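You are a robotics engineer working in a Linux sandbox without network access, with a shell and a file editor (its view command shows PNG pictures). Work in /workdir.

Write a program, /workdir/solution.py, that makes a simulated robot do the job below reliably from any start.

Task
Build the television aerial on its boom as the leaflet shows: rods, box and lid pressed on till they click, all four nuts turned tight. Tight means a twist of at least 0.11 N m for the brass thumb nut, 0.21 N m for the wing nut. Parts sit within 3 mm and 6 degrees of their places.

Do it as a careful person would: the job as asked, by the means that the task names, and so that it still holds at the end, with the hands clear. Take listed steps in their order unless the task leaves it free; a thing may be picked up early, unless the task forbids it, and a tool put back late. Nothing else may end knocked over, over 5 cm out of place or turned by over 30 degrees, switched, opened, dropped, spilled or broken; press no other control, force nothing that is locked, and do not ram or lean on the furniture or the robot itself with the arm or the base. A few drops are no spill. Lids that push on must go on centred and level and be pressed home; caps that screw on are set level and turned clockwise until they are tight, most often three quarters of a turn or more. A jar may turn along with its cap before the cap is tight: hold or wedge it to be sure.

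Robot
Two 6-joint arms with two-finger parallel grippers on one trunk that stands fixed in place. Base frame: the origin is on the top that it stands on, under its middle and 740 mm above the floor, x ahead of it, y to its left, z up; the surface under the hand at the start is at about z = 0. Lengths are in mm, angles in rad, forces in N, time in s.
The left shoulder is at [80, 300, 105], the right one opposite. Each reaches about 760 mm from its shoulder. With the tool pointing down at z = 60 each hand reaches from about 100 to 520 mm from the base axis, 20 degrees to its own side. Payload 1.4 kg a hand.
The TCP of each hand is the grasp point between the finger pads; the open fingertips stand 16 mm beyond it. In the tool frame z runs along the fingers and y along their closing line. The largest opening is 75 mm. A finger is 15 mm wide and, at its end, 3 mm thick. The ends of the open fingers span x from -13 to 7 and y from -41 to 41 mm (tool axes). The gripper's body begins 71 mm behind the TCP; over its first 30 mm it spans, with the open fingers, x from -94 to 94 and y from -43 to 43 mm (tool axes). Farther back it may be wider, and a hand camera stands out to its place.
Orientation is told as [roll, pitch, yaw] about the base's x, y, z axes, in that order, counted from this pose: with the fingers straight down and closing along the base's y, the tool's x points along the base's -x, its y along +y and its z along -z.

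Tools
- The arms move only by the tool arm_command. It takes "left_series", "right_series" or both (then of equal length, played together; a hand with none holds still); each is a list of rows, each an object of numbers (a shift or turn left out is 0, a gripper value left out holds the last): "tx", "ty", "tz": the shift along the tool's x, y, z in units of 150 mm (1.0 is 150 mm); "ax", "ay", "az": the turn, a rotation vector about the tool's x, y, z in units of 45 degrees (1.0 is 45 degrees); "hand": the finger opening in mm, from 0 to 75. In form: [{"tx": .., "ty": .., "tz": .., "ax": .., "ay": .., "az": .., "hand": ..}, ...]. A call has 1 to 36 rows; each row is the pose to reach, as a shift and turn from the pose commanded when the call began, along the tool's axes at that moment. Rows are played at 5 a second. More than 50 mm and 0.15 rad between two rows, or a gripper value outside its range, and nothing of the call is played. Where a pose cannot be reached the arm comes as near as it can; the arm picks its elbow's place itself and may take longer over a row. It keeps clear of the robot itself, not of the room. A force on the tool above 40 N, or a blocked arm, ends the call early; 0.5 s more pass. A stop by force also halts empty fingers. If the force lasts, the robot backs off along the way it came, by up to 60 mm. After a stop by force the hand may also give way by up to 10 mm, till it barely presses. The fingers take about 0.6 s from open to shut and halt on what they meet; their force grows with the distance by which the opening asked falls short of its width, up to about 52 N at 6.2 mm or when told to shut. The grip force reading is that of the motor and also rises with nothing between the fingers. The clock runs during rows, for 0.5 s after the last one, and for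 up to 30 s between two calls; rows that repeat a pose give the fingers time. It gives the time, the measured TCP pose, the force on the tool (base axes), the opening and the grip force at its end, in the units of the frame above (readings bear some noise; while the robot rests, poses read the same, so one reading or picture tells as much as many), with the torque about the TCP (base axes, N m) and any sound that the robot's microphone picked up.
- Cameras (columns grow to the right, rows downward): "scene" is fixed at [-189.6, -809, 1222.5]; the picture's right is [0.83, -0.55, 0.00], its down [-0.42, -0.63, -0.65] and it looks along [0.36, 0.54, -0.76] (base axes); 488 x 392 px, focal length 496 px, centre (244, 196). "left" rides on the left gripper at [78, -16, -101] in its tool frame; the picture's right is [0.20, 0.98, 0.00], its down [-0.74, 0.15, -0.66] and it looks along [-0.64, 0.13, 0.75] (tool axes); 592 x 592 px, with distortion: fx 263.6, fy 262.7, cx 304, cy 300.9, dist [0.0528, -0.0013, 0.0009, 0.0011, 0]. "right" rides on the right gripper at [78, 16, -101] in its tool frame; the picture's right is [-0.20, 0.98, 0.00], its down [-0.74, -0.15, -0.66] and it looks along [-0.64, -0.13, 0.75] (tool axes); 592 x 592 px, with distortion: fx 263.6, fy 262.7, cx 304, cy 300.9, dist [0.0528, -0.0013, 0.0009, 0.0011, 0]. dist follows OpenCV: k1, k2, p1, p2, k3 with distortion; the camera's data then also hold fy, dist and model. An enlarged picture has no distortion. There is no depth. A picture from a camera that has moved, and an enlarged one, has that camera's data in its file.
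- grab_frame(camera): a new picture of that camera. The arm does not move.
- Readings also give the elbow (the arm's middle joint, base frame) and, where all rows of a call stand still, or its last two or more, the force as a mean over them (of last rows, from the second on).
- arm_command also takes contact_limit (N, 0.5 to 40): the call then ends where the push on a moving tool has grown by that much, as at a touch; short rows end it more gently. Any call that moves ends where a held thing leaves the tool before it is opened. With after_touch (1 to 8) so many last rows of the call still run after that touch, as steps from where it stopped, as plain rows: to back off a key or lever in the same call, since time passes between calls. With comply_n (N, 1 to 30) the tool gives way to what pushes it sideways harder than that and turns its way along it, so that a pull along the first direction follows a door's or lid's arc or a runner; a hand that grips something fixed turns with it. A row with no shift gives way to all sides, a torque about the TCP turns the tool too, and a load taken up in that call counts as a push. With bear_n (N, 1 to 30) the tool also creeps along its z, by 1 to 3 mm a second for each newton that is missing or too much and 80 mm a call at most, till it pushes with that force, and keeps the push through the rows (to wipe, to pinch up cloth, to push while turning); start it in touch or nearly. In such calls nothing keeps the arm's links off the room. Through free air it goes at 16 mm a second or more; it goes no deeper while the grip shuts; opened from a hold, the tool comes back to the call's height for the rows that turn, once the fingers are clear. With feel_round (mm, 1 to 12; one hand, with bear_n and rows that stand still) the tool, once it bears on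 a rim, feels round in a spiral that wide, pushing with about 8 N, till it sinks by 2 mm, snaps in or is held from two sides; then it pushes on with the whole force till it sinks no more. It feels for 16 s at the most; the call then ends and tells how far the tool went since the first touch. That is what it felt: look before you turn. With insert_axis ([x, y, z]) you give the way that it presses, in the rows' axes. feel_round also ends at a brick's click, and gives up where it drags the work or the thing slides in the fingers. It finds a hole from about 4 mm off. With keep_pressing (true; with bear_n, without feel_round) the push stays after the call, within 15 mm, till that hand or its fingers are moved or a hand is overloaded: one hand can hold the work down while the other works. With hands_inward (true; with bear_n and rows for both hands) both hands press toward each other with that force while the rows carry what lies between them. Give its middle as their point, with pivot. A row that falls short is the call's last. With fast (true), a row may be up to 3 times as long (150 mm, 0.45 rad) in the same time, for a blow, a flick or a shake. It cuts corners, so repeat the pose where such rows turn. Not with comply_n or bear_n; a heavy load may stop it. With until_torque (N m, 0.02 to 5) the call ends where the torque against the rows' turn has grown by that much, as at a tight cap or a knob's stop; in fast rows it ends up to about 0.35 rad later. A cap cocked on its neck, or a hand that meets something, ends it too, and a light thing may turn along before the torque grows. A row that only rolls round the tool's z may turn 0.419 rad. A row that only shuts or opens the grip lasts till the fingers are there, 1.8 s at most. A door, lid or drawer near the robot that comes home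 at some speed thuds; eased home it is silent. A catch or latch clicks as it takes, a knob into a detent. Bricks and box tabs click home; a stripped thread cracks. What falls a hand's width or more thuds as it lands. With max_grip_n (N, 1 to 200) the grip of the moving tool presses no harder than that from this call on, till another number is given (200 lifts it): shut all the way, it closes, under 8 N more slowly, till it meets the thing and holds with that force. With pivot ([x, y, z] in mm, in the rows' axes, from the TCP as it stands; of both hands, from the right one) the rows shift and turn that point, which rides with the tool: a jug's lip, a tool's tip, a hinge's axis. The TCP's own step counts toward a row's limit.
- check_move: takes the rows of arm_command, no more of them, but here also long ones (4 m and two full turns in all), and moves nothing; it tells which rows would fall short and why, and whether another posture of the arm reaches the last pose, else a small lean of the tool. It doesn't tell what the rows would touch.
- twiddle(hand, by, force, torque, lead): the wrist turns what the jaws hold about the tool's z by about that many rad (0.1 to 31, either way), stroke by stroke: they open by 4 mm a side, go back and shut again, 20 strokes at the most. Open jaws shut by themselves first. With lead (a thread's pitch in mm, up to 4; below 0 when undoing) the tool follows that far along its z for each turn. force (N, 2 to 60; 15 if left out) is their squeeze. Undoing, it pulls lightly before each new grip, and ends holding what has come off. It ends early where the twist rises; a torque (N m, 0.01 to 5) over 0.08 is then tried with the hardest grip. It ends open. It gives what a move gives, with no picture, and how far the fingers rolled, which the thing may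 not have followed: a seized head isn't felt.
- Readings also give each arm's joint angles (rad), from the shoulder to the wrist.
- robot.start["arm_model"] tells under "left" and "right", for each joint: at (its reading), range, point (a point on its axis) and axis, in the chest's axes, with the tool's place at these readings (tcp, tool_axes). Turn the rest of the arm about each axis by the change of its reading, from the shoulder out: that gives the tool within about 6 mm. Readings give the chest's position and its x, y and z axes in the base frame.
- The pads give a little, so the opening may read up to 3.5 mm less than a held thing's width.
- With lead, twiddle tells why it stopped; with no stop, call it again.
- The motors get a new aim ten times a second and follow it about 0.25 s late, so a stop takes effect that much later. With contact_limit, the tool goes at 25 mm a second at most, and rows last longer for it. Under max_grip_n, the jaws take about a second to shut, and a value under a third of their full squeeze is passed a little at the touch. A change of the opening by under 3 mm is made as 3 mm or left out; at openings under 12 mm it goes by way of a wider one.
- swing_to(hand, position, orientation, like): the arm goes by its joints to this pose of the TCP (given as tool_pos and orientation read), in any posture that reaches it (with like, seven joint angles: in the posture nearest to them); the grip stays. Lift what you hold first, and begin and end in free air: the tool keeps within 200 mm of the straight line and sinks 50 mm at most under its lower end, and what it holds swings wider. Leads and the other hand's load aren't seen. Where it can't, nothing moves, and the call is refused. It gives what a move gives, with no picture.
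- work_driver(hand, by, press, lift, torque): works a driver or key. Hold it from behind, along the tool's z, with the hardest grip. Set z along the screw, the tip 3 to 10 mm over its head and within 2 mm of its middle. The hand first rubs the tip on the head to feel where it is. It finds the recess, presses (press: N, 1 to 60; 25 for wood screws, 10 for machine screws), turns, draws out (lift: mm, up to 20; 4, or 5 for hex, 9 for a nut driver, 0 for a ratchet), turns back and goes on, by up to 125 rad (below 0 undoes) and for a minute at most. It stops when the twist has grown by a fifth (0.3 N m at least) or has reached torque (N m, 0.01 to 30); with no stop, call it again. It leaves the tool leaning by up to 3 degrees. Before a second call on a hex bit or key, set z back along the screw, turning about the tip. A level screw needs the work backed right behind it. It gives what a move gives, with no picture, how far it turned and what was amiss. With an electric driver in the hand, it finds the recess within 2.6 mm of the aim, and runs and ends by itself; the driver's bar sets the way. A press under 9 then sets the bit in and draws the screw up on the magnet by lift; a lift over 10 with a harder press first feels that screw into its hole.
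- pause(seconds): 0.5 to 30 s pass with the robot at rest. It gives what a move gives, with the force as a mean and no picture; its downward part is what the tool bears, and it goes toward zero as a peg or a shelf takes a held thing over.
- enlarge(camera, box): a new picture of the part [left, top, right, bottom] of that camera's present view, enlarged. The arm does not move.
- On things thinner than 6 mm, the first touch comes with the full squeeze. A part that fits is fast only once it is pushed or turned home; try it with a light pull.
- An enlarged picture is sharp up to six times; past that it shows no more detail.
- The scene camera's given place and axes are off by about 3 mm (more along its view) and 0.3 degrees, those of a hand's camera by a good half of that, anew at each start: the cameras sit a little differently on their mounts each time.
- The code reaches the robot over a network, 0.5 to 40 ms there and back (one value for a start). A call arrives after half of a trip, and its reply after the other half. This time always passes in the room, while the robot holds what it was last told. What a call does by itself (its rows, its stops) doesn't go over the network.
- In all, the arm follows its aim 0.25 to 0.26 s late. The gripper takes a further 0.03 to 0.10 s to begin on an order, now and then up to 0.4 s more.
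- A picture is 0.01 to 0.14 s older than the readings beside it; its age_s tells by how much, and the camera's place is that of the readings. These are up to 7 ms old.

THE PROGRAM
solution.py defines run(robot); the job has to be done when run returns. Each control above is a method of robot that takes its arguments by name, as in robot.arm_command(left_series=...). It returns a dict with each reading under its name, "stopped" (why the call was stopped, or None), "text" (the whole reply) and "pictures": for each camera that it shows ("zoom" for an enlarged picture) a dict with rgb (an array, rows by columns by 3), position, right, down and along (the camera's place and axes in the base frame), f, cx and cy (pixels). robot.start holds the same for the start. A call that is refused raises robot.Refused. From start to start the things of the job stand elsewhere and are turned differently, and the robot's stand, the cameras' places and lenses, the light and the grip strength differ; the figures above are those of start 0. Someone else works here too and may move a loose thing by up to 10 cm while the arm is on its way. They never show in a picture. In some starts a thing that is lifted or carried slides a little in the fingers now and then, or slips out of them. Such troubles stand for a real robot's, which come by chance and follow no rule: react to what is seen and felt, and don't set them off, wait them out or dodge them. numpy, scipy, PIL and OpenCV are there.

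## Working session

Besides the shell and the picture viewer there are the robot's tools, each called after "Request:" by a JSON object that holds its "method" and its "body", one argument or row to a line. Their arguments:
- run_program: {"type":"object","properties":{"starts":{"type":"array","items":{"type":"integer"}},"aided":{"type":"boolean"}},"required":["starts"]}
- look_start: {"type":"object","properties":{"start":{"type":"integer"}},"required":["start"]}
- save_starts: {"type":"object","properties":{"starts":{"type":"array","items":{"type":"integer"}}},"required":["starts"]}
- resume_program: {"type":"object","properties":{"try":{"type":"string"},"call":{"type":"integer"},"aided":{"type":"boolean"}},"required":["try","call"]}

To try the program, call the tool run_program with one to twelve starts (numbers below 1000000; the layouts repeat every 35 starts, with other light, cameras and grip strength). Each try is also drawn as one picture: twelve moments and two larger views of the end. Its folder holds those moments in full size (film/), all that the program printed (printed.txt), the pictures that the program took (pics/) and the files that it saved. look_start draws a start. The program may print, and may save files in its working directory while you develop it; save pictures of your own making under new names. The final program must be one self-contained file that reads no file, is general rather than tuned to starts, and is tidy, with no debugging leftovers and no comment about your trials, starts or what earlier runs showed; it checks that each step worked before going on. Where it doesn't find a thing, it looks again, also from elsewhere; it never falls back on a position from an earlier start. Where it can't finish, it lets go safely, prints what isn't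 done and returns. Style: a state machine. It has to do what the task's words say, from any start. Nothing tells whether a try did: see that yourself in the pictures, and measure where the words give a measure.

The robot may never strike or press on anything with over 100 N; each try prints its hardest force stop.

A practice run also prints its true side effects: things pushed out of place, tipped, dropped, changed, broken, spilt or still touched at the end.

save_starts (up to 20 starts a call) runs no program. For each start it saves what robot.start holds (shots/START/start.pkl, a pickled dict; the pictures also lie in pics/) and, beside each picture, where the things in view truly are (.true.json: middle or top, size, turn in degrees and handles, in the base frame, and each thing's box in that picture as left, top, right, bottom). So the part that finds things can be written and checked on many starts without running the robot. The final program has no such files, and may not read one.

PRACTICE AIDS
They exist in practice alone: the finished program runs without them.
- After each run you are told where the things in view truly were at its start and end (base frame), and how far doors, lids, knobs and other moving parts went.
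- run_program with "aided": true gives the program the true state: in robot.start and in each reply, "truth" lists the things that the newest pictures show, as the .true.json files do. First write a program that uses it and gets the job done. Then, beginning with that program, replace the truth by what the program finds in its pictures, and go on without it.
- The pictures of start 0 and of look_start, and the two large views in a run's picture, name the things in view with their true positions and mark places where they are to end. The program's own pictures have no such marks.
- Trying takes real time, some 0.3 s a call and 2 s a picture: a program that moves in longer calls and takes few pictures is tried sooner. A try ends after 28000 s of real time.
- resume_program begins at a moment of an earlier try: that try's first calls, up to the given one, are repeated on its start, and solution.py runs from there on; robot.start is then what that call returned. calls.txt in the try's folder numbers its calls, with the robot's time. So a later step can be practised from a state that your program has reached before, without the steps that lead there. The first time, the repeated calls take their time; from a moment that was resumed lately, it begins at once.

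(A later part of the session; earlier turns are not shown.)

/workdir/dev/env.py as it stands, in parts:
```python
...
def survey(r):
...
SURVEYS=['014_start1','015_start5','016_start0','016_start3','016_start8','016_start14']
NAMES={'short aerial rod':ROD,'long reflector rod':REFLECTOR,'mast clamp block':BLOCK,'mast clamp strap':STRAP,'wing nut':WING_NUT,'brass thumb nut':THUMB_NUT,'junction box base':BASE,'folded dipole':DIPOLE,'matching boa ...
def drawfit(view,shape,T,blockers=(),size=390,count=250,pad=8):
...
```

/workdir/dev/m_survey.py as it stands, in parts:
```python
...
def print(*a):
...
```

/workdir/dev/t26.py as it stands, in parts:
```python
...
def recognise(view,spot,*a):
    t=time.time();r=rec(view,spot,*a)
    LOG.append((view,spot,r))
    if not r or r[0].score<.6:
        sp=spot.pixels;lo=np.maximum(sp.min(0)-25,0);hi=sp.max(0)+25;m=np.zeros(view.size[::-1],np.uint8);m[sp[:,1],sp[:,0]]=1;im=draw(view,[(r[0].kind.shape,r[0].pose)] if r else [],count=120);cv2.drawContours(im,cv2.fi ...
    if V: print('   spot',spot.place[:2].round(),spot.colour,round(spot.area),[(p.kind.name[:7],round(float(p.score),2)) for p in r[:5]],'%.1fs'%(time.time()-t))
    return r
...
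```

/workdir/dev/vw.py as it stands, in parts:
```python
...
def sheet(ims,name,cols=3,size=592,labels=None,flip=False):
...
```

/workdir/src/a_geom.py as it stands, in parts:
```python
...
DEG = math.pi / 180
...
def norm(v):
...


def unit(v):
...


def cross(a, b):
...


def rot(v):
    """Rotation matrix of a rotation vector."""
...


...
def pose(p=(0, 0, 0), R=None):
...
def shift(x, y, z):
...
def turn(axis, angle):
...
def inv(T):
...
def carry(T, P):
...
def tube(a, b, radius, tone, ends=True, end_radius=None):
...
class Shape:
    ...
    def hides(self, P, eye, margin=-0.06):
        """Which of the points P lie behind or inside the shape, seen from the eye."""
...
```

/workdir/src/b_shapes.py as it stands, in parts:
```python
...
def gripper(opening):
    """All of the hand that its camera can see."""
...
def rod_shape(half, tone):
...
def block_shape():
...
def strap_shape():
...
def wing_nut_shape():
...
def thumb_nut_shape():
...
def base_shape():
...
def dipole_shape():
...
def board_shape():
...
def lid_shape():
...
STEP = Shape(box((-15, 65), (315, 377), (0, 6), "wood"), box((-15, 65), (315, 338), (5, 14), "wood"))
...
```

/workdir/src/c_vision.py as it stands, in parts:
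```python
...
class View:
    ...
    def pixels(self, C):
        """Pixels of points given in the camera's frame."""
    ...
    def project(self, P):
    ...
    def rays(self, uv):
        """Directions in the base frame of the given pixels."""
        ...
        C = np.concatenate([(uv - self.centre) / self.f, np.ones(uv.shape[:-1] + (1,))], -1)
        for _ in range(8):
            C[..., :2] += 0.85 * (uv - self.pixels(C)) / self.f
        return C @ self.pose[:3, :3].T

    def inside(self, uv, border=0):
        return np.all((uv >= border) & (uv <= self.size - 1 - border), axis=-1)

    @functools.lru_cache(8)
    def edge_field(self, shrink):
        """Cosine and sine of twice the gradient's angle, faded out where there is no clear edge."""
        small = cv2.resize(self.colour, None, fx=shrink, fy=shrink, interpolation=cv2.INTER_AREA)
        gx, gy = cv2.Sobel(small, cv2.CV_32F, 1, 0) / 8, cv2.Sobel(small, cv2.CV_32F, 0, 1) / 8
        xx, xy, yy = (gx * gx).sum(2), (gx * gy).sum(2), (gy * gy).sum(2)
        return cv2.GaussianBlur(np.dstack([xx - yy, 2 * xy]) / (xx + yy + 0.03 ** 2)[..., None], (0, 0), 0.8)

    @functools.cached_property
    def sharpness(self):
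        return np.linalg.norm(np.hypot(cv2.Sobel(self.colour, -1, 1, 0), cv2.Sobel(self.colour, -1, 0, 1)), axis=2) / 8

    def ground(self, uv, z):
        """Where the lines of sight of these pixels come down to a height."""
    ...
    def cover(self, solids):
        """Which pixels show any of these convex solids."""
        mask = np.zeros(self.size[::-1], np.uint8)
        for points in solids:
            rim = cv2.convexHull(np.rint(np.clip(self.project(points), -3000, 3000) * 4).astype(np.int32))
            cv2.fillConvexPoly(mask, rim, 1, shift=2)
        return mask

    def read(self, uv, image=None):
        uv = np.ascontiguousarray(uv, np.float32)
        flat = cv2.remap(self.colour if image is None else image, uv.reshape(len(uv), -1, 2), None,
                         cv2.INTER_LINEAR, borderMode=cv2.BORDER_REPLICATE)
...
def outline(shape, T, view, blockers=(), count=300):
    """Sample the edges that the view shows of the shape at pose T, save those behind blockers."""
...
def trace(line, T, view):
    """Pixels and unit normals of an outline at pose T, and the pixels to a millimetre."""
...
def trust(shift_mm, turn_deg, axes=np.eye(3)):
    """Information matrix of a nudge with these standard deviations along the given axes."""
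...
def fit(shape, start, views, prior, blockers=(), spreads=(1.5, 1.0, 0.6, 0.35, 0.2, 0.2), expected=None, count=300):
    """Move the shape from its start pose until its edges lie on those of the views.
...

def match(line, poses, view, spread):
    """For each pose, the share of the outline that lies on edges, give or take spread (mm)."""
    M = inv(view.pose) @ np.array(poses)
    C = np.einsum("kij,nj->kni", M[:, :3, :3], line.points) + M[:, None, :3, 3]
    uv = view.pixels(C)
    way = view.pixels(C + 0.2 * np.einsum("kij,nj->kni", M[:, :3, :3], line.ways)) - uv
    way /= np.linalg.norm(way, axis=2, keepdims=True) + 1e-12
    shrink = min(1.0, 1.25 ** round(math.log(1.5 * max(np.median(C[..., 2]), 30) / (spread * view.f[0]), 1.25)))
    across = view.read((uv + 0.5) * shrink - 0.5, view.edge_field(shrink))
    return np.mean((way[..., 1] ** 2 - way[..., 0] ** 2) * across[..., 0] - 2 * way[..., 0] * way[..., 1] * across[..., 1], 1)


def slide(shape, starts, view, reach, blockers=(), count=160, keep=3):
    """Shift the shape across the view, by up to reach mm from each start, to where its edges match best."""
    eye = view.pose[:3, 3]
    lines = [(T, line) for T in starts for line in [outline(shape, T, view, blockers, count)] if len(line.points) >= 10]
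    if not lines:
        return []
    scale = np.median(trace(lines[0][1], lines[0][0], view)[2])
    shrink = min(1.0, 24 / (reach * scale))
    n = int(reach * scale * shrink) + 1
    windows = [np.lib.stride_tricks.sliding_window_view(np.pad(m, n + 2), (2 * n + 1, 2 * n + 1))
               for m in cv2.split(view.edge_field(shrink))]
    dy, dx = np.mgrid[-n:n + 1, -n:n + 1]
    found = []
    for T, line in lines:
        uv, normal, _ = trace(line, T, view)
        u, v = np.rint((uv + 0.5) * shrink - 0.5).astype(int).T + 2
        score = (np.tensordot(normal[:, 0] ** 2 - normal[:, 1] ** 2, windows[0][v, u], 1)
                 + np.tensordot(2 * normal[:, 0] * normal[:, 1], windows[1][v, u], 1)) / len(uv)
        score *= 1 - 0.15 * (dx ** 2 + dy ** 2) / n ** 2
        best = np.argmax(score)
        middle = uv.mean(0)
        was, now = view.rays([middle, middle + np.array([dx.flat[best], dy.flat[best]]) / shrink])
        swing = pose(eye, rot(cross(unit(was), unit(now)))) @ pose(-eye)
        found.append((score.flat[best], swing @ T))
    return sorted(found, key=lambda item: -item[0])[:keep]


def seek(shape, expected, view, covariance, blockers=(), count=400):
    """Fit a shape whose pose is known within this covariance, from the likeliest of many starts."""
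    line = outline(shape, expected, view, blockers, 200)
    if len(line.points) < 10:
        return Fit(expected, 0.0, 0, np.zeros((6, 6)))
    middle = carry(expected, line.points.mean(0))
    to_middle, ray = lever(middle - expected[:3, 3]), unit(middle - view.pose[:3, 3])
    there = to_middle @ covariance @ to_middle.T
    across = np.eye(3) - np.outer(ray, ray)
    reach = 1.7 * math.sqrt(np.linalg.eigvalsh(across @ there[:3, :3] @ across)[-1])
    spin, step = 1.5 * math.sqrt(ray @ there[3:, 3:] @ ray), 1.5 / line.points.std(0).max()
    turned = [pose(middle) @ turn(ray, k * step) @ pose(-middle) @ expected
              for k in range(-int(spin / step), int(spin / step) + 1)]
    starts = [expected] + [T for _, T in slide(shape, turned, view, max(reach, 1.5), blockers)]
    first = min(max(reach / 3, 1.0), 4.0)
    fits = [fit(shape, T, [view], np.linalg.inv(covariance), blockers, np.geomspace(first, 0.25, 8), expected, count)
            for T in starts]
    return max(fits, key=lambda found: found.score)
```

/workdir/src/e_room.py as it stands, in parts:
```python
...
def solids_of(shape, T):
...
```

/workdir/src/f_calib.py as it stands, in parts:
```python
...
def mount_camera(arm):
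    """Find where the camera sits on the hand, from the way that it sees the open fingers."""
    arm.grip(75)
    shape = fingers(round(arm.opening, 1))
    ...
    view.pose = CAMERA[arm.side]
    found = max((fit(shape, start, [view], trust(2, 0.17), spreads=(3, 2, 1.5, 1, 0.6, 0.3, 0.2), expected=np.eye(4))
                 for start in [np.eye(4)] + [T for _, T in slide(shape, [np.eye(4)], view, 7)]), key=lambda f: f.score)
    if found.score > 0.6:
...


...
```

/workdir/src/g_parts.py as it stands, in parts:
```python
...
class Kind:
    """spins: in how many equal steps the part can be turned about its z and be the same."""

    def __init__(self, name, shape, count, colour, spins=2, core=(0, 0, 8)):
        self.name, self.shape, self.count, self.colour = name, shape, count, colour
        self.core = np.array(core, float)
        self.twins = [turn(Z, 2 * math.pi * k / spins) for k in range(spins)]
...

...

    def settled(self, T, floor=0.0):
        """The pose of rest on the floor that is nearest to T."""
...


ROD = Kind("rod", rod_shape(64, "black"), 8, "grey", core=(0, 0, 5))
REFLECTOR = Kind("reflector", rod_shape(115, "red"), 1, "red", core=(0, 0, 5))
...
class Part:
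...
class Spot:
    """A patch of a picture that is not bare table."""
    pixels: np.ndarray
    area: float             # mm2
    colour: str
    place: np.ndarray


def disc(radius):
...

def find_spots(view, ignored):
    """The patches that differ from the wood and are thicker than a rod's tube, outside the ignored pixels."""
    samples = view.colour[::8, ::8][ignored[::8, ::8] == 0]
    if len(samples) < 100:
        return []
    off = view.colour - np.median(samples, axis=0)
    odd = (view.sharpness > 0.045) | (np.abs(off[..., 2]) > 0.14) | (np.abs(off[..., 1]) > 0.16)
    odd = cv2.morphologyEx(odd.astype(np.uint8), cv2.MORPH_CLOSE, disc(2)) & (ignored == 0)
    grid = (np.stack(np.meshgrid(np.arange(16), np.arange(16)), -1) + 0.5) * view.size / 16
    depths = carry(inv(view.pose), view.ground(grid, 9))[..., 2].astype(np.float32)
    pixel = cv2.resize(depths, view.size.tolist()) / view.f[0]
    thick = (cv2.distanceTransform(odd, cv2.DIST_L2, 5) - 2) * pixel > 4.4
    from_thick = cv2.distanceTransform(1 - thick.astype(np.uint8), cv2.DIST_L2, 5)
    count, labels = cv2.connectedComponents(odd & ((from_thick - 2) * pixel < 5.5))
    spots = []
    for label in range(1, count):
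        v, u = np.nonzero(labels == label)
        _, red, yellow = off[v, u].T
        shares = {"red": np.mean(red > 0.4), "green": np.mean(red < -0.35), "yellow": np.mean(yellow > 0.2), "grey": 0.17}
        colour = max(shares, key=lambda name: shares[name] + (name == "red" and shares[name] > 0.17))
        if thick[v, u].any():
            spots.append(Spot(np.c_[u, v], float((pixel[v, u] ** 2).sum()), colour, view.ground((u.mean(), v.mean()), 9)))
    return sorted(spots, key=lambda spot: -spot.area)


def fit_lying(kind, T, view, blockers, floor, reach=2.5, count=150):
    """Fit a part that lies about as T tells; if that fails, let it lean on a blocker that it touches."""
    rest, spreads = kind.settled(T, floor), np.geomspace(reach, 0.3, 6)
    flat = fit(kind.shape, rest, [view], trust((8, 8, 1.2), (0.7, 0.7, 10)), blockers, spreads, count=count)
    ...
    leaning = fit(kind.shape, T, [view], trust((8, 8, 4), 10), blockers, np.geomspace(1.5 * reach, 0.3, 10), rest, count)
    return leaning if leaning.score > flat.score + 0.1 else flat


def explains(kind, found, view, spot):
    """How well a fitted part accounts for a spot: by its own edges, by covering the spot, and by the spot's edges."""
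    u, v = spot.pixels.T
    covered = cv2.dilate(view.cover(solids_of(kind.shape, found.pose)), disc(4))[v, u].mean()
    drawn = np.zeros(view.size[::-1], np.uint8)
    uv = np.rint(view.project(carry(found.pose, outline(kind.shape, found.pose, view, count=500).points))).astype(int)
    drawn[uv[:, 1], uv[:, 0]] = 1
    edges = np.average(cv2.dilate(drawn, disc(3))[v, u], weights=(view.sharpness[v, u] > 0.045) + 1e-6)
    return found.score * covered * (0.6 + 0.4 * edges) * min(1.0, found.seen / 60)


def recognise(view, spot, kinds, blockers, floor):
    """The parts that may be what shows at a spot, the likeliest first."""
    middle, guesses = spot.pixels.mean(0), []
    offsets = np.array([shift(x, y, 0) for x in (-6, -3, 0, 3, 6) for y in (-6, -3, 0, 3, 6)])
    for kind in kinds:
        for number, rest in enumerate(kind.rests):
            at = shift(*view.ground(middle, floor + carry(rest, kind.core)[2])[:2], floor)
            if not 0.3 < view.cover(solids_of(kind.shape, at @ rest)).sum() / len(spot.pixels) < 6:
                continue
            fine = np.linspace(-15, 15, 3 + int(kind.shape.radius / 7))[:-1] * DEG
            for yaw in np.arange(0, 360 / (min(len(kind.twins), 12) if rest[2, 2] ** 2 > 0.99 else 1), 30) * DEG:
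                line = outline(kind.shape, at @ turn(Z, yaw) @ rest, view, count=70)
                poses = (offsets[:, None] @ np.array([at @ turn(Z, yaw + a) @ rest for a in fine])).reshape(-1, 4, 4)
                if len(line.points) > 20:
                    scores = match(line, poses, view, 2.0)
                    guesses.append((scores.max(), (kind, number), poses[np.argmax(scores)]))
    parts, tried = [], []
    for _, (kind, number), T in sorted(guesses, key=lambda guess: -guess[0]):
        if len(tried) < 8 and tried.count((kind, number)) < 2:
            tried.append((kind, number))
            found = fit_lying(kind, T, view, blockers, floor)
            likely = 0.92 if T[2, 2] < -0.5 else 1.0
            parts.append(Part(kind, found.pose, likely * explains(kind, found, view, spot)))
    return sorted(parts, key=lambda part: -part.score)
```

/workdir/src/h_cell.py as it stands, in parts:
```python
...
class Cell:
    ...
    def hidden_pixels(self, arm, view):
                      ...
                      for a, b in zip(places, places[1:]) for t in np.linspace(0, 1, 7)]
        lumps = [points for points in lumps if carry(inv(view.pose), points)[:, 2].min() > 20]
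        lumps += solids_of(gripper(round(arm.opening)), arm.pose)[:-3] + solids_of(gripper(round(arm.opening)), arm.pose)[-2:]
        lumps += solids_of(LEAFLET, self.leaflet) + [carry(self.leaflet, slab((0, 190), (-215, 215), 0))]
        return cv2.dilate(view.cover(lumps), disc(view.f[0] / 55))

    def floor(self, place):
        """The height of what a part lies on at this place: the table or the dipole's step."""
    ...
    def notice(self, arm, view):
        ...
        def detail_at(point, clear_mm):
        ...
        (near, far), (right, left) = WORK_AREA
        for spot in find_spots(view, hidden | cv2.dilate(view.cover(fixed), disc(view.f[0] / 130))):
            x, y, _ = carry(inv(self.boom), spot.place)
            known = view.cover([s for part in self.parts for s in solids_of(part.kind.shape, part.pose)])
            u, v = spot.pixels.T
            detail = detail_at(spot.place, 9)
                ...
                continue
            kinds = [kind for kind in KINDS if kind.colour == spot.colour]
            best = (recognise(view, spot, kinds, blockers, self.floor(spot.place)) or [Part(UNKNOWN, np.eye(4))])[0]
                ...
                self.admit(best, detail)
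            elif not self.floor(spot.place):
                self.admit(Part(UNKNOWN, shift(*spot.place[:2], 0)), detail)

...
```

View /workdir/v/a.jpg

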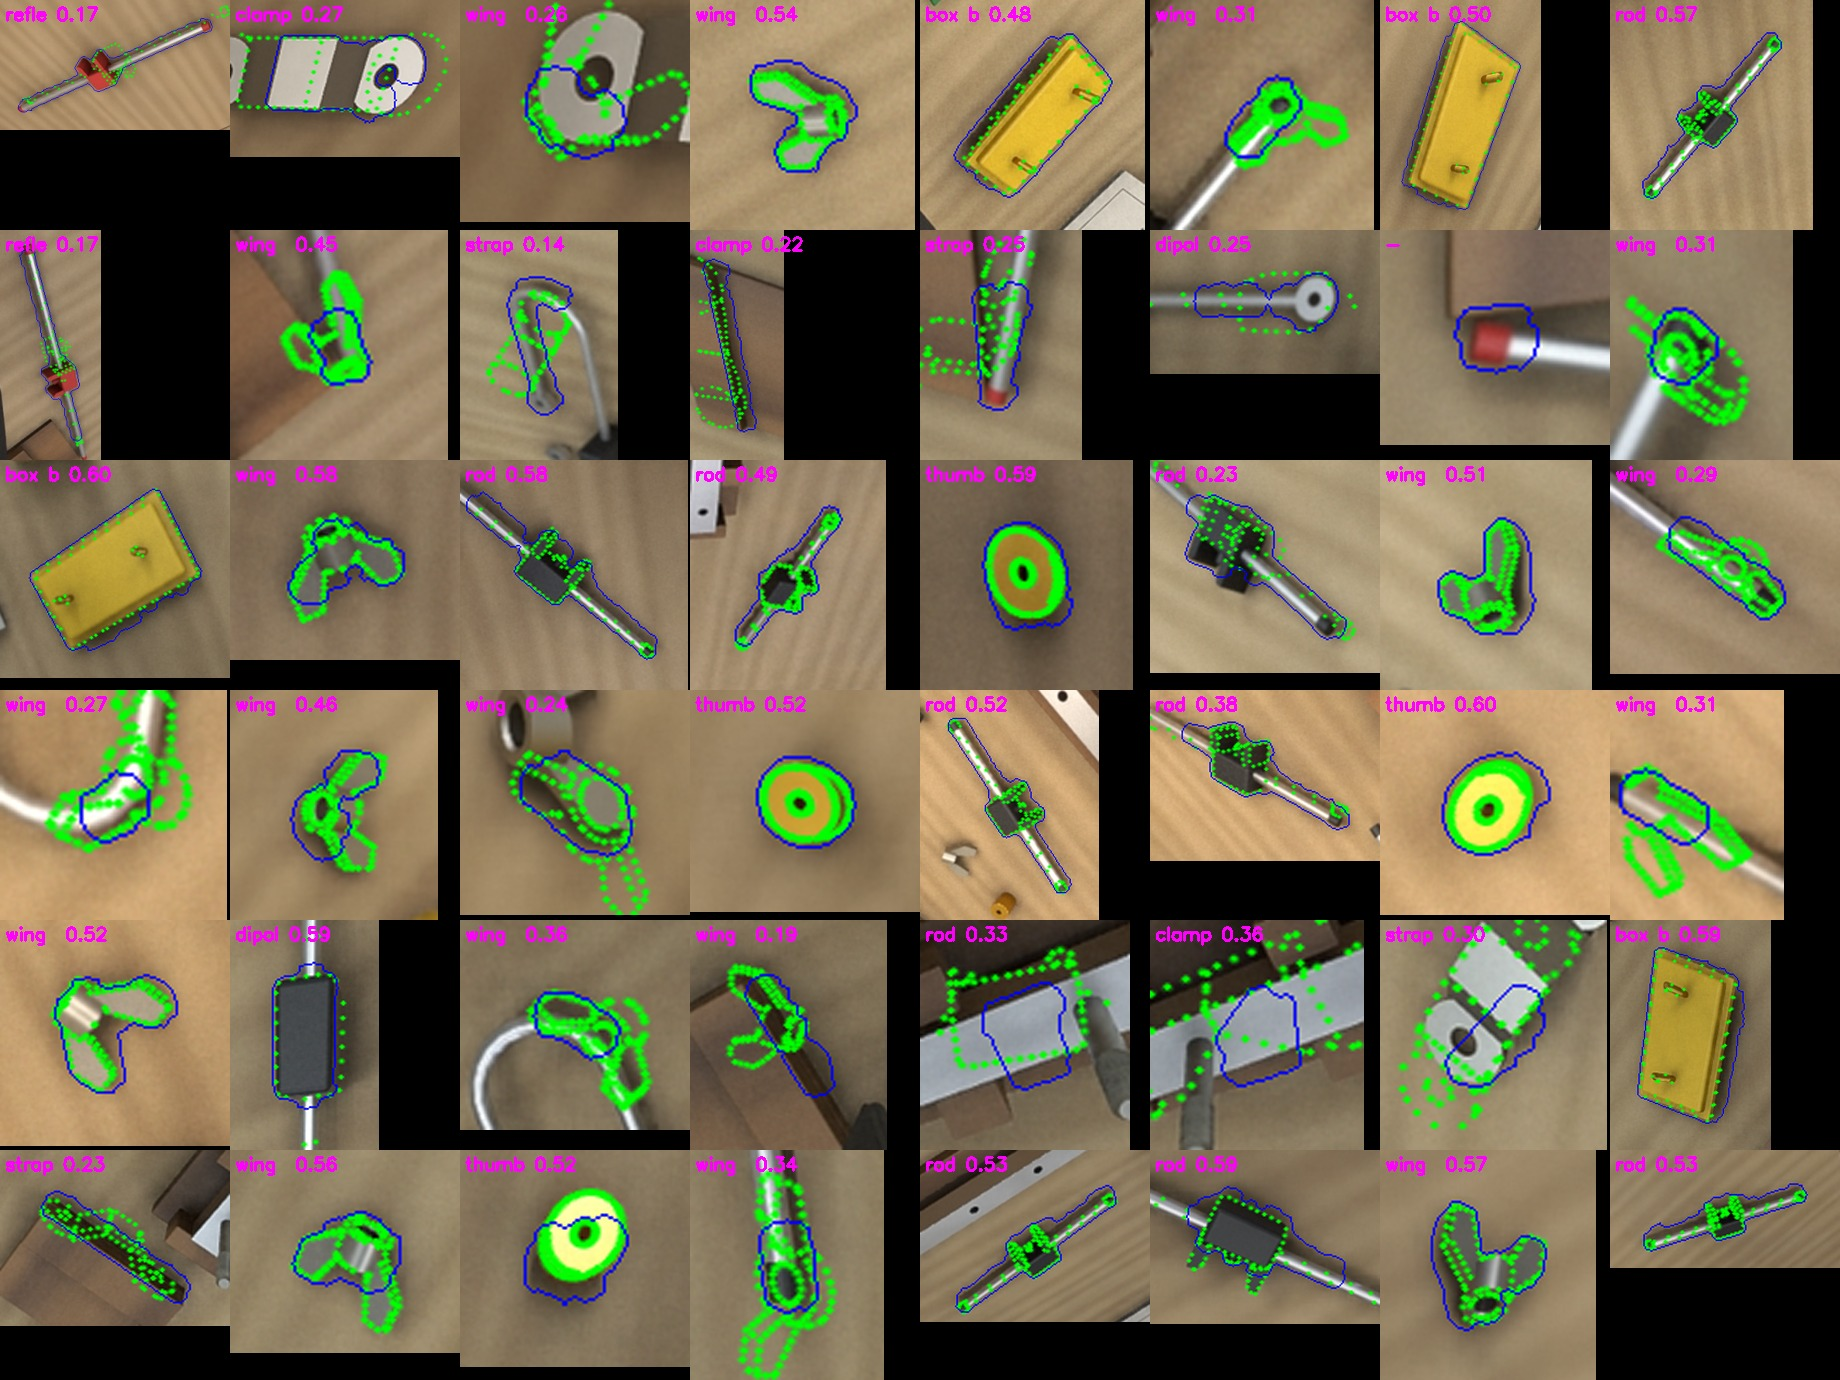

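```bash
cd /workdir && python - <<'E'
p='src/c_vision.py';s=open(p).read()
s=s.replace('''        for points in solids:
            rim = cv2.convexHull(np.rint(np.clip(self.project(points), -3000, 3000) * 4).astype(np.int32))
            cv2.fillConvexPoly(mask, rim, 1, shift=2)
''','''        for points in solids:
            C = carry(inv(self.pose), points)
            if len(C) <= 8:
                C = np.linspace(C[:, None], C[None], 12).reshape(-1, 3)
            C = C[C[:, 2] > np.maximum(0.4 * np.hypot(C[:, 0], C[:, 1]), 15)]
            if len(C):
                cv2.fillConvexPoly(mask, cv2.convexHull(np.rint(self.pixels(C) * 4).astype(np.int32)), 1, shift=2)
''')
a=s.index('def match(');b=s.index('def seek(')
s=s[:a]+'''def match(line, poses, view, spread):
    """For each pose, the share of the outline that lies on edges, give or take spread (mm)."""
    M = inv(view.pose) @ np.array(poses)
    C = np.einsum("kij,nj->kni", M[:, :3, :3], line.points) + M[:, None, :3, 3]
    uv = view.pixels(C)
    way = view.pixels(C + 0.2 * np.einsum("kij,nj->kni", M[:, :3, :3], line.ways)) - uv
    way /= np.linalg.norm(way, axis=2, keepdims=True) + 1e-12
    shrink = min(1.0, 1.5 * np.median(C[..., 2]) / (spread * view.f[0]))
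    across = view.read((uv + 0.5) * shrink - 0.5, view.edge_field(shrink))
    return np.mean((way[..., 1] ** 2 - way[..., 0] ** 2) * across[..., 0] - 2 * way[..., 0] * way[..., 1] * across[..., 1], 1)


def sweep(line, T, view, reach, grain):
    """Shift an outline across the view, by up to reach mm in steps of about grain mm, to where it matches best.

    Returns the score and the pose there."""
    uv, normal, scales = trace(line, T, view)
    scale, inside = np.median(scales), view.inside(uv)
    shrink = min(1.0, 1.25 ** -round(math.log(grain * scale, 1.25)))
    n = min(int(reach * scale * shrink) + 1, 30)
    windows = np.lib.stride_tricks.sliding_window_view(view.padded_field(shrink), (2 * n + 1, 2 * n + 1), (0, 1))
    u, v = np.rint((uv[inside] + 0.5) * shrink - 0.5).astype(int).T + 32 - n
    turns = np.c_[normal[:, 0] ** 2 - normal[:, 1] ** 2, 2 * normal[:, 0] * normal[:, 1]][inside].astype(np.float32)
    dy, dx = np.mgrid[-n:n + 1, -n:n + 1]
    score = np.tensordot(turns, windows[v, u], 2) / len(uv) * (1 - 0.1 * (dx ** 2 + dy ** 2) / n ** 2)
    best, middle = np.argmax(score), uv.mean(0)
    return score.flat[best], (T, middle, middle + np.array([dx.flat[best], dy.flat[best]]) / shrink)


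def swung(view, T, was, now):
    """The pose, swung about the camera so that what showed at one pixel shows at another."""
    eye, (was, now) = view.pose[:3, 3], view.rays([was, now])
    return pose(eye, rot(cross(unit(was), unit(now)))) @ pose(-eye) @ T


def slide(shape, starts, view, reach, blockers=(), count=160, keep=3):
    """The poses at which the shape matches best, when shifted across the view by up to reach mm from each start."""
    lines = [(outline(shape, T, view, blockers, count), T) for T in starts]
    found = [sweep(line, T, view, reach, reach / 24) for line, T in lines if len(line.points) >= 10]
    return [swung(view, *shifted) for _, shifted in sorted(found, key=lambda item: -item[0])[:keep]]


'''+s[b:]
s=s.replace("[T for _, T in slide(shape, turned, view, max(reach, 1.5), blockers)]","slide(shape, turned, view, max(reach, 1.5), blockers)")
s=s.replace('''    @functools.lru_cache(8)
    def edge_field''','''    @functools.lru_cache(8)
    def padded_field(self, shrink):
        return np.pad(self.edge_field(shrink), ((32, 33), (32, 33), (0, 0)))

    @functools.lru_cache(2)
    def edge_field''')
s=s.replace("    Returns the score and the pose there.","    Returns the score, and the pose with its pixel before and after the shift.")
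open(p,'w').write(s)
p='src/f_calib.py';s=open(p).read()
s=s.replace("[T for _, T in slide(shape, [np.eye(4)], view, 7)]","slide(shape, [np.eye(4)], view, 7)")
open(p,'w').write(s)
p='src/g_parts.py';s=open(p).read()
s=s.replace('''    """A patch of a picture that is not bare table."""
    pixels: np.ndarray
    area: float             # mm2
''','''    """A patch of a picture that is not bare table, round its thickest point."""
    middle: np.ndarray
    pixels: np.ndarray
    thickness: float        # mm
''')
a=s.index('def find_spots');b=s.index('def fit_lying')
s=s[:a]+'''def find_spots(view, ignored):
    """The patches that differ from the wood and are thicker than a rod's tube, the thickest first."""
    samples = view.colour[::8, ::8][ignored[::8, ::8] == 0]
    if len(samples) < 100:
        return []
    off = view.colour - np.median(samples, axis=0)
    grid = (np.stack(np.meshgrid(np.arange(16), np.arange(16)), -1) + 0.5) * view.size / 16
    depths = carry(inv(view.pose), view.ground(grid, 9))[..., 2].astype(np.float32)
    pixel = cv2.resize(depths, view.size.tolist()) / view.f[0]
    odd = (view.sharpness > 0.04) | (np.abs(off[..., 2]) > 0.14) | (np.abs(off[..., 1]) > 0.16)
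    odd = cv2.morphologyEx(odd.astype(np.uint8), cv2.MORPH_CLOSE, disc(2))
    gaps = cv2.connectedComponents(1 - odd, connectivity=4)[1]
    odd = (odd | (np.bincount(gaps.ravel(), pixel.ravel() ** 2) < 200)[gaps]) & (ignored == 0)
    thickness = 2 * (cv2.distanceTransform(odd, cv2.DIST_L2, 5) - 2) * pixel
    labels, spots = cv2.connectedComponents(odd)[1], []
    while thickness.max() > 8:
        row, column = np.unravel_index(np.argmax(thickness), thickness.shape)
        v, u = np.nonzero(labels == labels[row, column])
        away, thick = np.hypot(u - column, v - row) * pixel[row, column], thickness[row, column]
        _, red, yellow = off[v, u][away < thick / 2 + 6].T
        shares = {"red": 2 * np.mean(red > 0.4), "green": np.mean(red < -0.35), "yellow": np.mean(yellow > 0.2), "grey": 0.15}
        spots.append(Spot(np.array([column, row]), np.c_[u, v][away < 26], thick, max(shares, key=shares.get),
                          view.ground((column, row), 9)))
        thickness[v[away < 14 + thick / 2], u[away < 14 + thick / 2]] = 0
    return spots


'''+s[b:]
a=s.index('def explains')
s=s[:a]+'''def explains(kind, found, view, spot):
    """How well a fitted part accounts for a spot: by its own edges, by covering the spot, and by the spot's edges."""
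    u, v = spot.pixels.T
    shown = cv2.dilate(view.cover(solids_of(kind.shape, found.pose)), disc(4))
    drawn = np.zeros(view.size[::-1], np.uint8)
    uv = np.rint(view.project(carry(found.pose, outline(kind.shape, found.pose, view, count=500).points))).astype(int)
    drawn[uv[:, 1], uv[:, 0]] = 1
    edges = np.average(cv2.dilate(drawn, disc(3))[v, u], weights=(view.sharpness[v, u] > 0.045) + 1e-6)
    return found.score * (0.4 + 0.4 * shown[v, u].mean() + 0.2 * edges) * min(1.0, found.seen / 60) * shown[tuple(spot.middle[::-1])]


def recognise(view, spot, kinds, blockers, floor):
    """The parts that may be what shows at a spot, the likeliest first."""
    guesses = []
    for kind in kinds:
        for number, rest in enumerate(kind.rests):
            at = shift(*view.ground(spot.middle, floor + carry(rest, kind.core)[2])[:2], floor)
            fine = np.linspace(-15, 15, 3 + int(kind.shape.radius / 7))[:-1] * DEG
            for yaw in np.arange(0, 360 / (min(len(kind.twins), 12) if rest[2, 2] ** 2 > 0.99 else 1), 30) * DEG:
                line = outline(kind.shape, at @ turn(Z, yaw) @ rest, view, count=70)
                if len(line.points) > 20:
                    swept = [sweep(line, at @ turn(Z, yaw + a) @ rest, view, kind.spread, 1.2) for a in fine]
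                    guesses.append((*max(swept, key=lambda item: item[0]), kind, number))
    parts, tried = [], []
    for _, shifted, kind, number in sorted(guesses, key=lambda guess: -guess[0]):
        if tried.count((kind, number)) < 2 and sum(k is kind for k, _ in tried) < 3:
            tried.append((kind, number))
            found = fit_lying(kind, kind.dropped(swung(view, *shifted), view, floor), view, blockers, floor)
            likely = 0.9 if found.pose[2, 2] < -0.5 else 1.0
            parts.append(Part(kind, found.pose, likely * explains(kind, found, view, spot)))
    return sorted(parts, key=lambda part: -part.score)


'''
s=s.replace('''    def settled(self''','''    def dropped(self, T, view, floor):
        """The pose of rest on the floor that looks most like T in the view."""
        rest = self.settled(T, floor)
        core = carry(rest, self.core)
        return pose(view.ground(view.project(carry(T, self.core)), core[2]) - core) @ rest

    def settled(self''')
s=s.replace('''    """spins: in how many equal steps the part can be turned about its z and be the same."""

    def __init__(self, name, shape, count, colour, spins=2, core=(0, 0, 8)):
        self.name, self.shape, self.count, self.colour = name, shape, count, colour
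        self.core = np.array(core, float)''','''    """core: height of the middle of its bulk; spread: how far from there it is still thick;
    spins: in how many equal steps it can be turned about its z and be the same."""

    def __init__(self, name, shape, count, colour, core, spread, spins=2):
        self.name, self.shape, self.count, self.colour = name, shape, count, colour
        self.core, self.spread = core * Z, spread''')
a=s.index('ROD = Kind');b=s.index('KINDS = ')
s=s[:a]+'''ROD = Kind("rod", rod_shape(64, "black"), 8, "grey", 5, 14)
REFLECTOR = Kind("reflector", rod_shape(115, "red"), 1, "red", 5, 14)
BLOCK = Kind("clamp block", block_shape(), 1, "grey", 11, 30)
STRAP = Kind("strap", strap_shape(), 1, "grey", 6, 32)
WING_NUT = Kind("wing nut", wing_nut_shape(), 2, "grey", 9, 15)
THUMB_NUT = Kind("thumb nut", thumb_nut_shape(), 2, "yellow", 8.5, 9, spins=20)
BASE = Kind("box base", base_shape(), 1, "yellow", 4, 25)
DIPOLE = Kind("dipole", dipole_shape(), 1, "grey", 14, 14, spins=1)
DIPOLE.rests.append(np.eye(4))               # level, on its wooden step
BOARD = Kind("board", board_shape(), 1, "green", 3, 22)
LID = Kind("lid", lid_shape(), 1, "yellow", 17.5, 25)
UNKNOWN = Kind("unknown thing", Shape(tube((0, 0, 0), (0, 0, 30), 15, "black")), 0, "any", 8, 0, spins=20)
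'''+s[b:]
open(p,'w').write(s)
p='src/h_cell.py';s=open(p).read()
a=s.index("            u, v = spot.pixels.T");b=s.index("            kinds = [kind for")
s=s[:a]+'''            detail = detail_at(spot.place, 12)
            if (not detail or not (near - 40 < x < far - 20 and right < y < left) or spot.thickness > 70
                    or cv2.dilate(known, disc(4 * detail))[spot.middle[1], spot.middle[0]]):
                continue
'''+s[b:]
s=s.replace("elif not self.floor(spot.place):","elif not self.floor(spot.place) and spot.thickness > 11:")
s=s.replace('''        lumps = [points for points in lumps if carry(inv(view.pose), points)[:, 2].min() > 20]
        lumps += solids_of(gripper(round(arm.opening)), arm.pose)[:-3] + solids_of(gripper(round(arm.opening)), arm.pose)[-2:]
''','''        lumps = [points for points in lumps if carry(inv(view.pose), points)[:, 2].min() > 20]
        lumps += solids_of(gripper(round(arm.opening)), arm.pose)
''')
open(p,'w').write(s)
E
cd dev && export OMP_NUM_THREADS=1 OPENBLAS_NUM_THREADS=1 && sed -i 's/round(spot.area)/round(spot.thickness)/' t26.py && python t26.py
```

```text
014_start1 26s {} min score [(0.54, 'wing nut'), (0.56, 'box base'), (0.61, 'rod')]
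015_start5 32s {'wing nut': 3, 'box base': 0, 'lid': 2} min score [(0.63, 'lid'), (0.63, 'rod'), (0.64, 'thumb nut')]
  ? wing nut [382. 142.  10.] 0.67 tilt 87 long reflector rod [276.0, 229.0, 8.0] 90
  ? lid [506.  31.  17.] 0.63 tilt 88 junction box lid [505.0, -75.0, 18.0] 0
016_start0 27s {} min score [(0.56, 'rod'), (0.56, 'wing nut'), (0.58, 'wing nut')]
  ? wing nut [ 493. -133.    6.] 0.56 tilt 109 brass thumb nut [484.0, -77.0, 9.0] 0
016_start3 32s {'wing nut': 3} min score [(0.59, 'wing nut'), (0.61, 'wing nut'), (0.62, 'thumb nut')]
  ? wing nut [495. 525.   5.] 0.59 tilt 109 junction box base [421.0, 549.0, 19.0] 0
  ? wing nut [375. 653.  -8.] 0.61 tilt 138 junction box base [421.0, 549.0, 19.0] 0
016_start8 26s {} min score [(0.61, 'rod'), (0.62, 'rod'), (0.64, 'strap')]
  ? wing nut [ 578. -426.    8.] 0.82 tilt 109 junction box lid [483.0, -353.0, 18.0] 0
  ? wing nut [ 594. -484.    7.] 0.68 tilt 109 short aerial rod [456.0, -544.0, 8.0] 90
016_start14 38s {'clamp block': 2, 'unknown thing': 3} min score [(0.53, 'clamp block'), (0.63, 'rod'), (0.64, 'box base')]
  ? unknown thing [246. 715.   8.] 0.0 tilt 0 long reflector rod [299.0, 741.0, 8.0] 90
  ? unknown thing [417. 747.   8.] 0.0 tilt 0 long reflector rod [299.0, 741.0, 8.0] 90
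  ? unknown thing [269. 720.   8.] 0.0 tilt 0 long reflector rod [299.0, 741.0, 8.0] 90
  ? clamp block [365. 548.  -7.] 0.53 tilt 88 mast clamp block [604.0, 656.0, 11.0] 0
92
```

View /workdir/v/a.jpg

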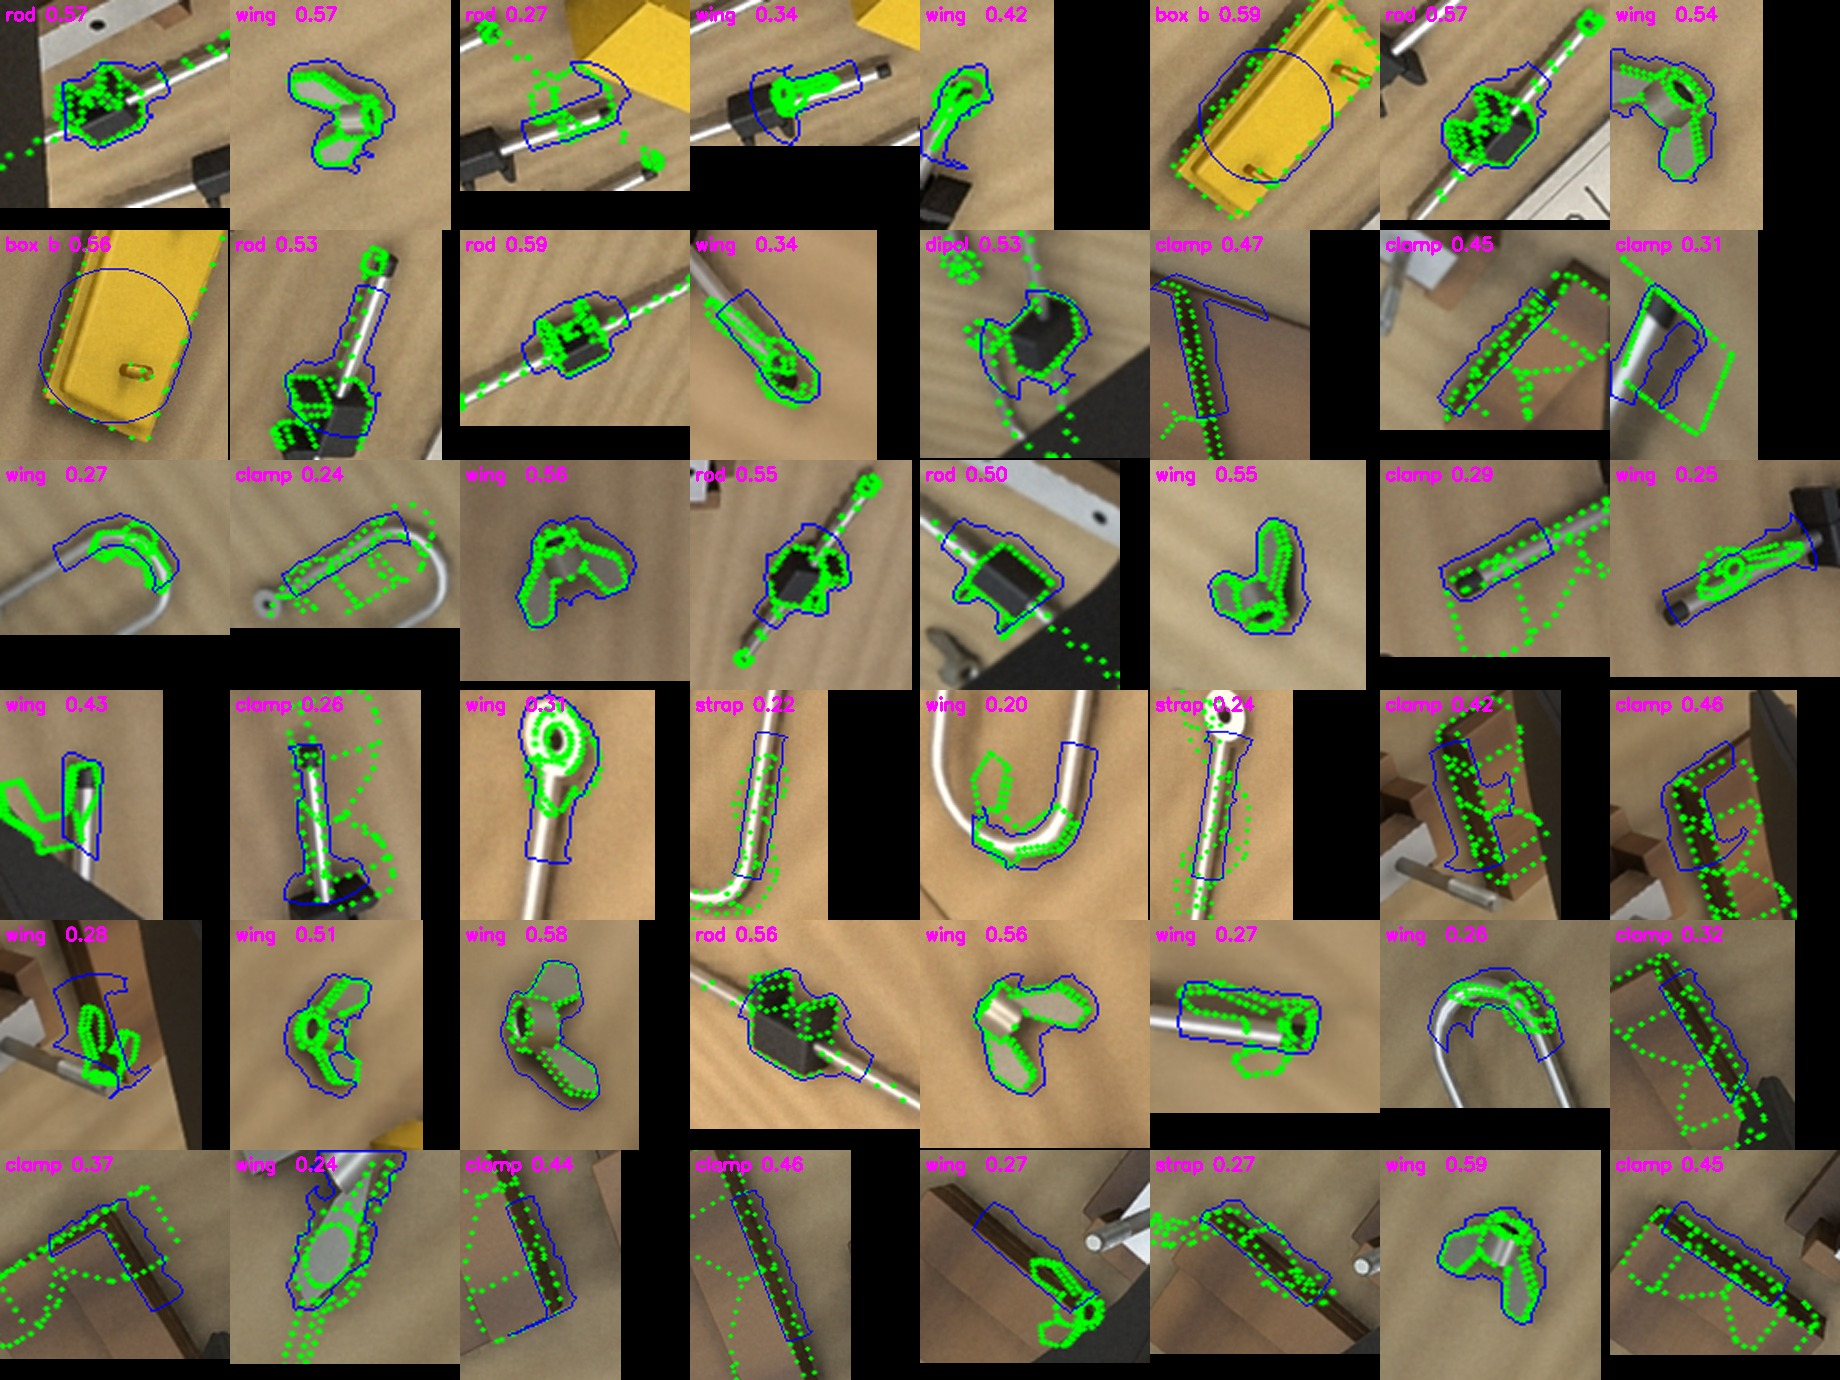

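```bash
cd /workdir && python - <<'E'
p='src/g_parts.py';s=open(p).read()
s=s.replace('''def find_spots(view, ignored):
    """The patches that differ from the wood and are thicker than a rod's tube, the thickest first."""''','''def find_spots(view, ignored, wooden):
    """The patches that differ from the table and are thicker than a rod's tube, the thickest first.

    Where the wooden step shows, only a patch's colour counts."""''')
s=s.replace('''    odd = cv2.morphologyEx(odd.astype(np.uint8), cv2.MORPH_CLOSE, disc(2))
''','''    odd &= (wooden == 0) | (np.abs(off[..., 1] - 0.1) > 0.17) | (off[..., 2] > 0.2)
    odd = cv2.morphologyEx(odd.astype(np.uint8), cv2.MORPH_CLOSE, disc(2))
''')
s=s.replace("    return leaning if leaning.score > flat.score + 0.1 else flat","    sunk = carry(leaning.pose, kind.shape.points)[:, 2].min() < -4\n    return flat if sunk or leaning.score < flat.score + 0.1 else leaning")
open(p,'w').write(s)
p='src/h_cell.py';s=open(p).read()
s=s.replace("for spot in find_spots(view, hidden | cv2.dilate(view.cover(fixed), disc(view.f[0] / 130))):","fixed, wooden = (cv2.dilate(view.cover(solids), disc(view.f[0] / 100)) for solids in (fixed, solids_of(STEP, self.boom)))\n        for spot in find_spots(view, hidden | fixed, wooden):")
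open(p,'w').write(s)
E
cd dev && cat >> env.py <<'E'
def gather(kind,S=None,runs=None,border=90,thr=.45):
    obs=[];S=S or kind.shape
    for r in runs or SURVEYS:
        l=survey(r)
        for t in l['truth'].values():
            if NAMES.get(t['name']) is not kind: continue
            c=np.array(t['centre'])+[l['boom'][0,3]-330,0,0]
            for (side,q,P,m,_),v in zip(l['views'],l['v']):
                if not v.inside(v.project(c[None]),border).all() or gripper(75).hides(carry(inv(P),c[None]),carry(inv(P),v.pose[:3,3]),15)[0]: continue
                rest=kind.rests[1] if t['tilt']>45 else kind.rests[0];best=None
                for y in (0,90,180,-90):
                    T=shift(c[0],c[1],0)@turn(Z,(t['yaw']+y)*DEG)@rest
                    for T0 in slide(S,[T],v,12):
                        T0=kind.dropped(T0,v,0)
                        f=fit(S,T0,[v],trust((8,8,1.2),(.5,.5,10)),(),np.geomspace(2.5,.3,6),count=200)
                        if best is None or f.score>best.score: best=f;E=T0
                if best and best.score>thr: obs.append(dict(views=[v],T=best.pose,E=E,prior=trust((8,8,1.2),(.5,.5,10)),score=best.score))
    return obs
E
cat > t29.py <<'E'
from env import *
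ims=[];lab=[]
for k,n in ((BASE,8),(WING_NUT,4),(STRAP,2),(BLOCK,2)):
    obs=gather(k);print(k.name,len(obs),np.round([o['score'] for o in obs],2))
    obs.sort(key=lambda o:carry(inv(o['views'][0].pose),o['T'][:3,3])[2]/o['views'][0].f[0])
    for o in obs[:n]: ims.append(drawfit(o['views'][0],k.shape,o['T'],size=460));lab.append('%.2f'%o['score'])
sheet(ims,'a',4,460,lab)
E
export OMP_NUM_THREADS=1 OPENBLAS_NUM_THREADS=1; python t29.py
```

```text
box base 8 [0.72 0.75 0.82 0.9  0.77 0.78 0.91 0.92]
wing nut 10 [0.91 0.62 0.85 0.84 0.61 0.58 0.68 0.79 0.68 0.7 ]
strap 10 [0.94 0.75 0.75 0.74 0.89 0.92 0.78 0.93 0.88 0.88]
clamp block 8 [0.86 0.71 0.78 0.87 0.87 0.8  0.86 0.59]
```

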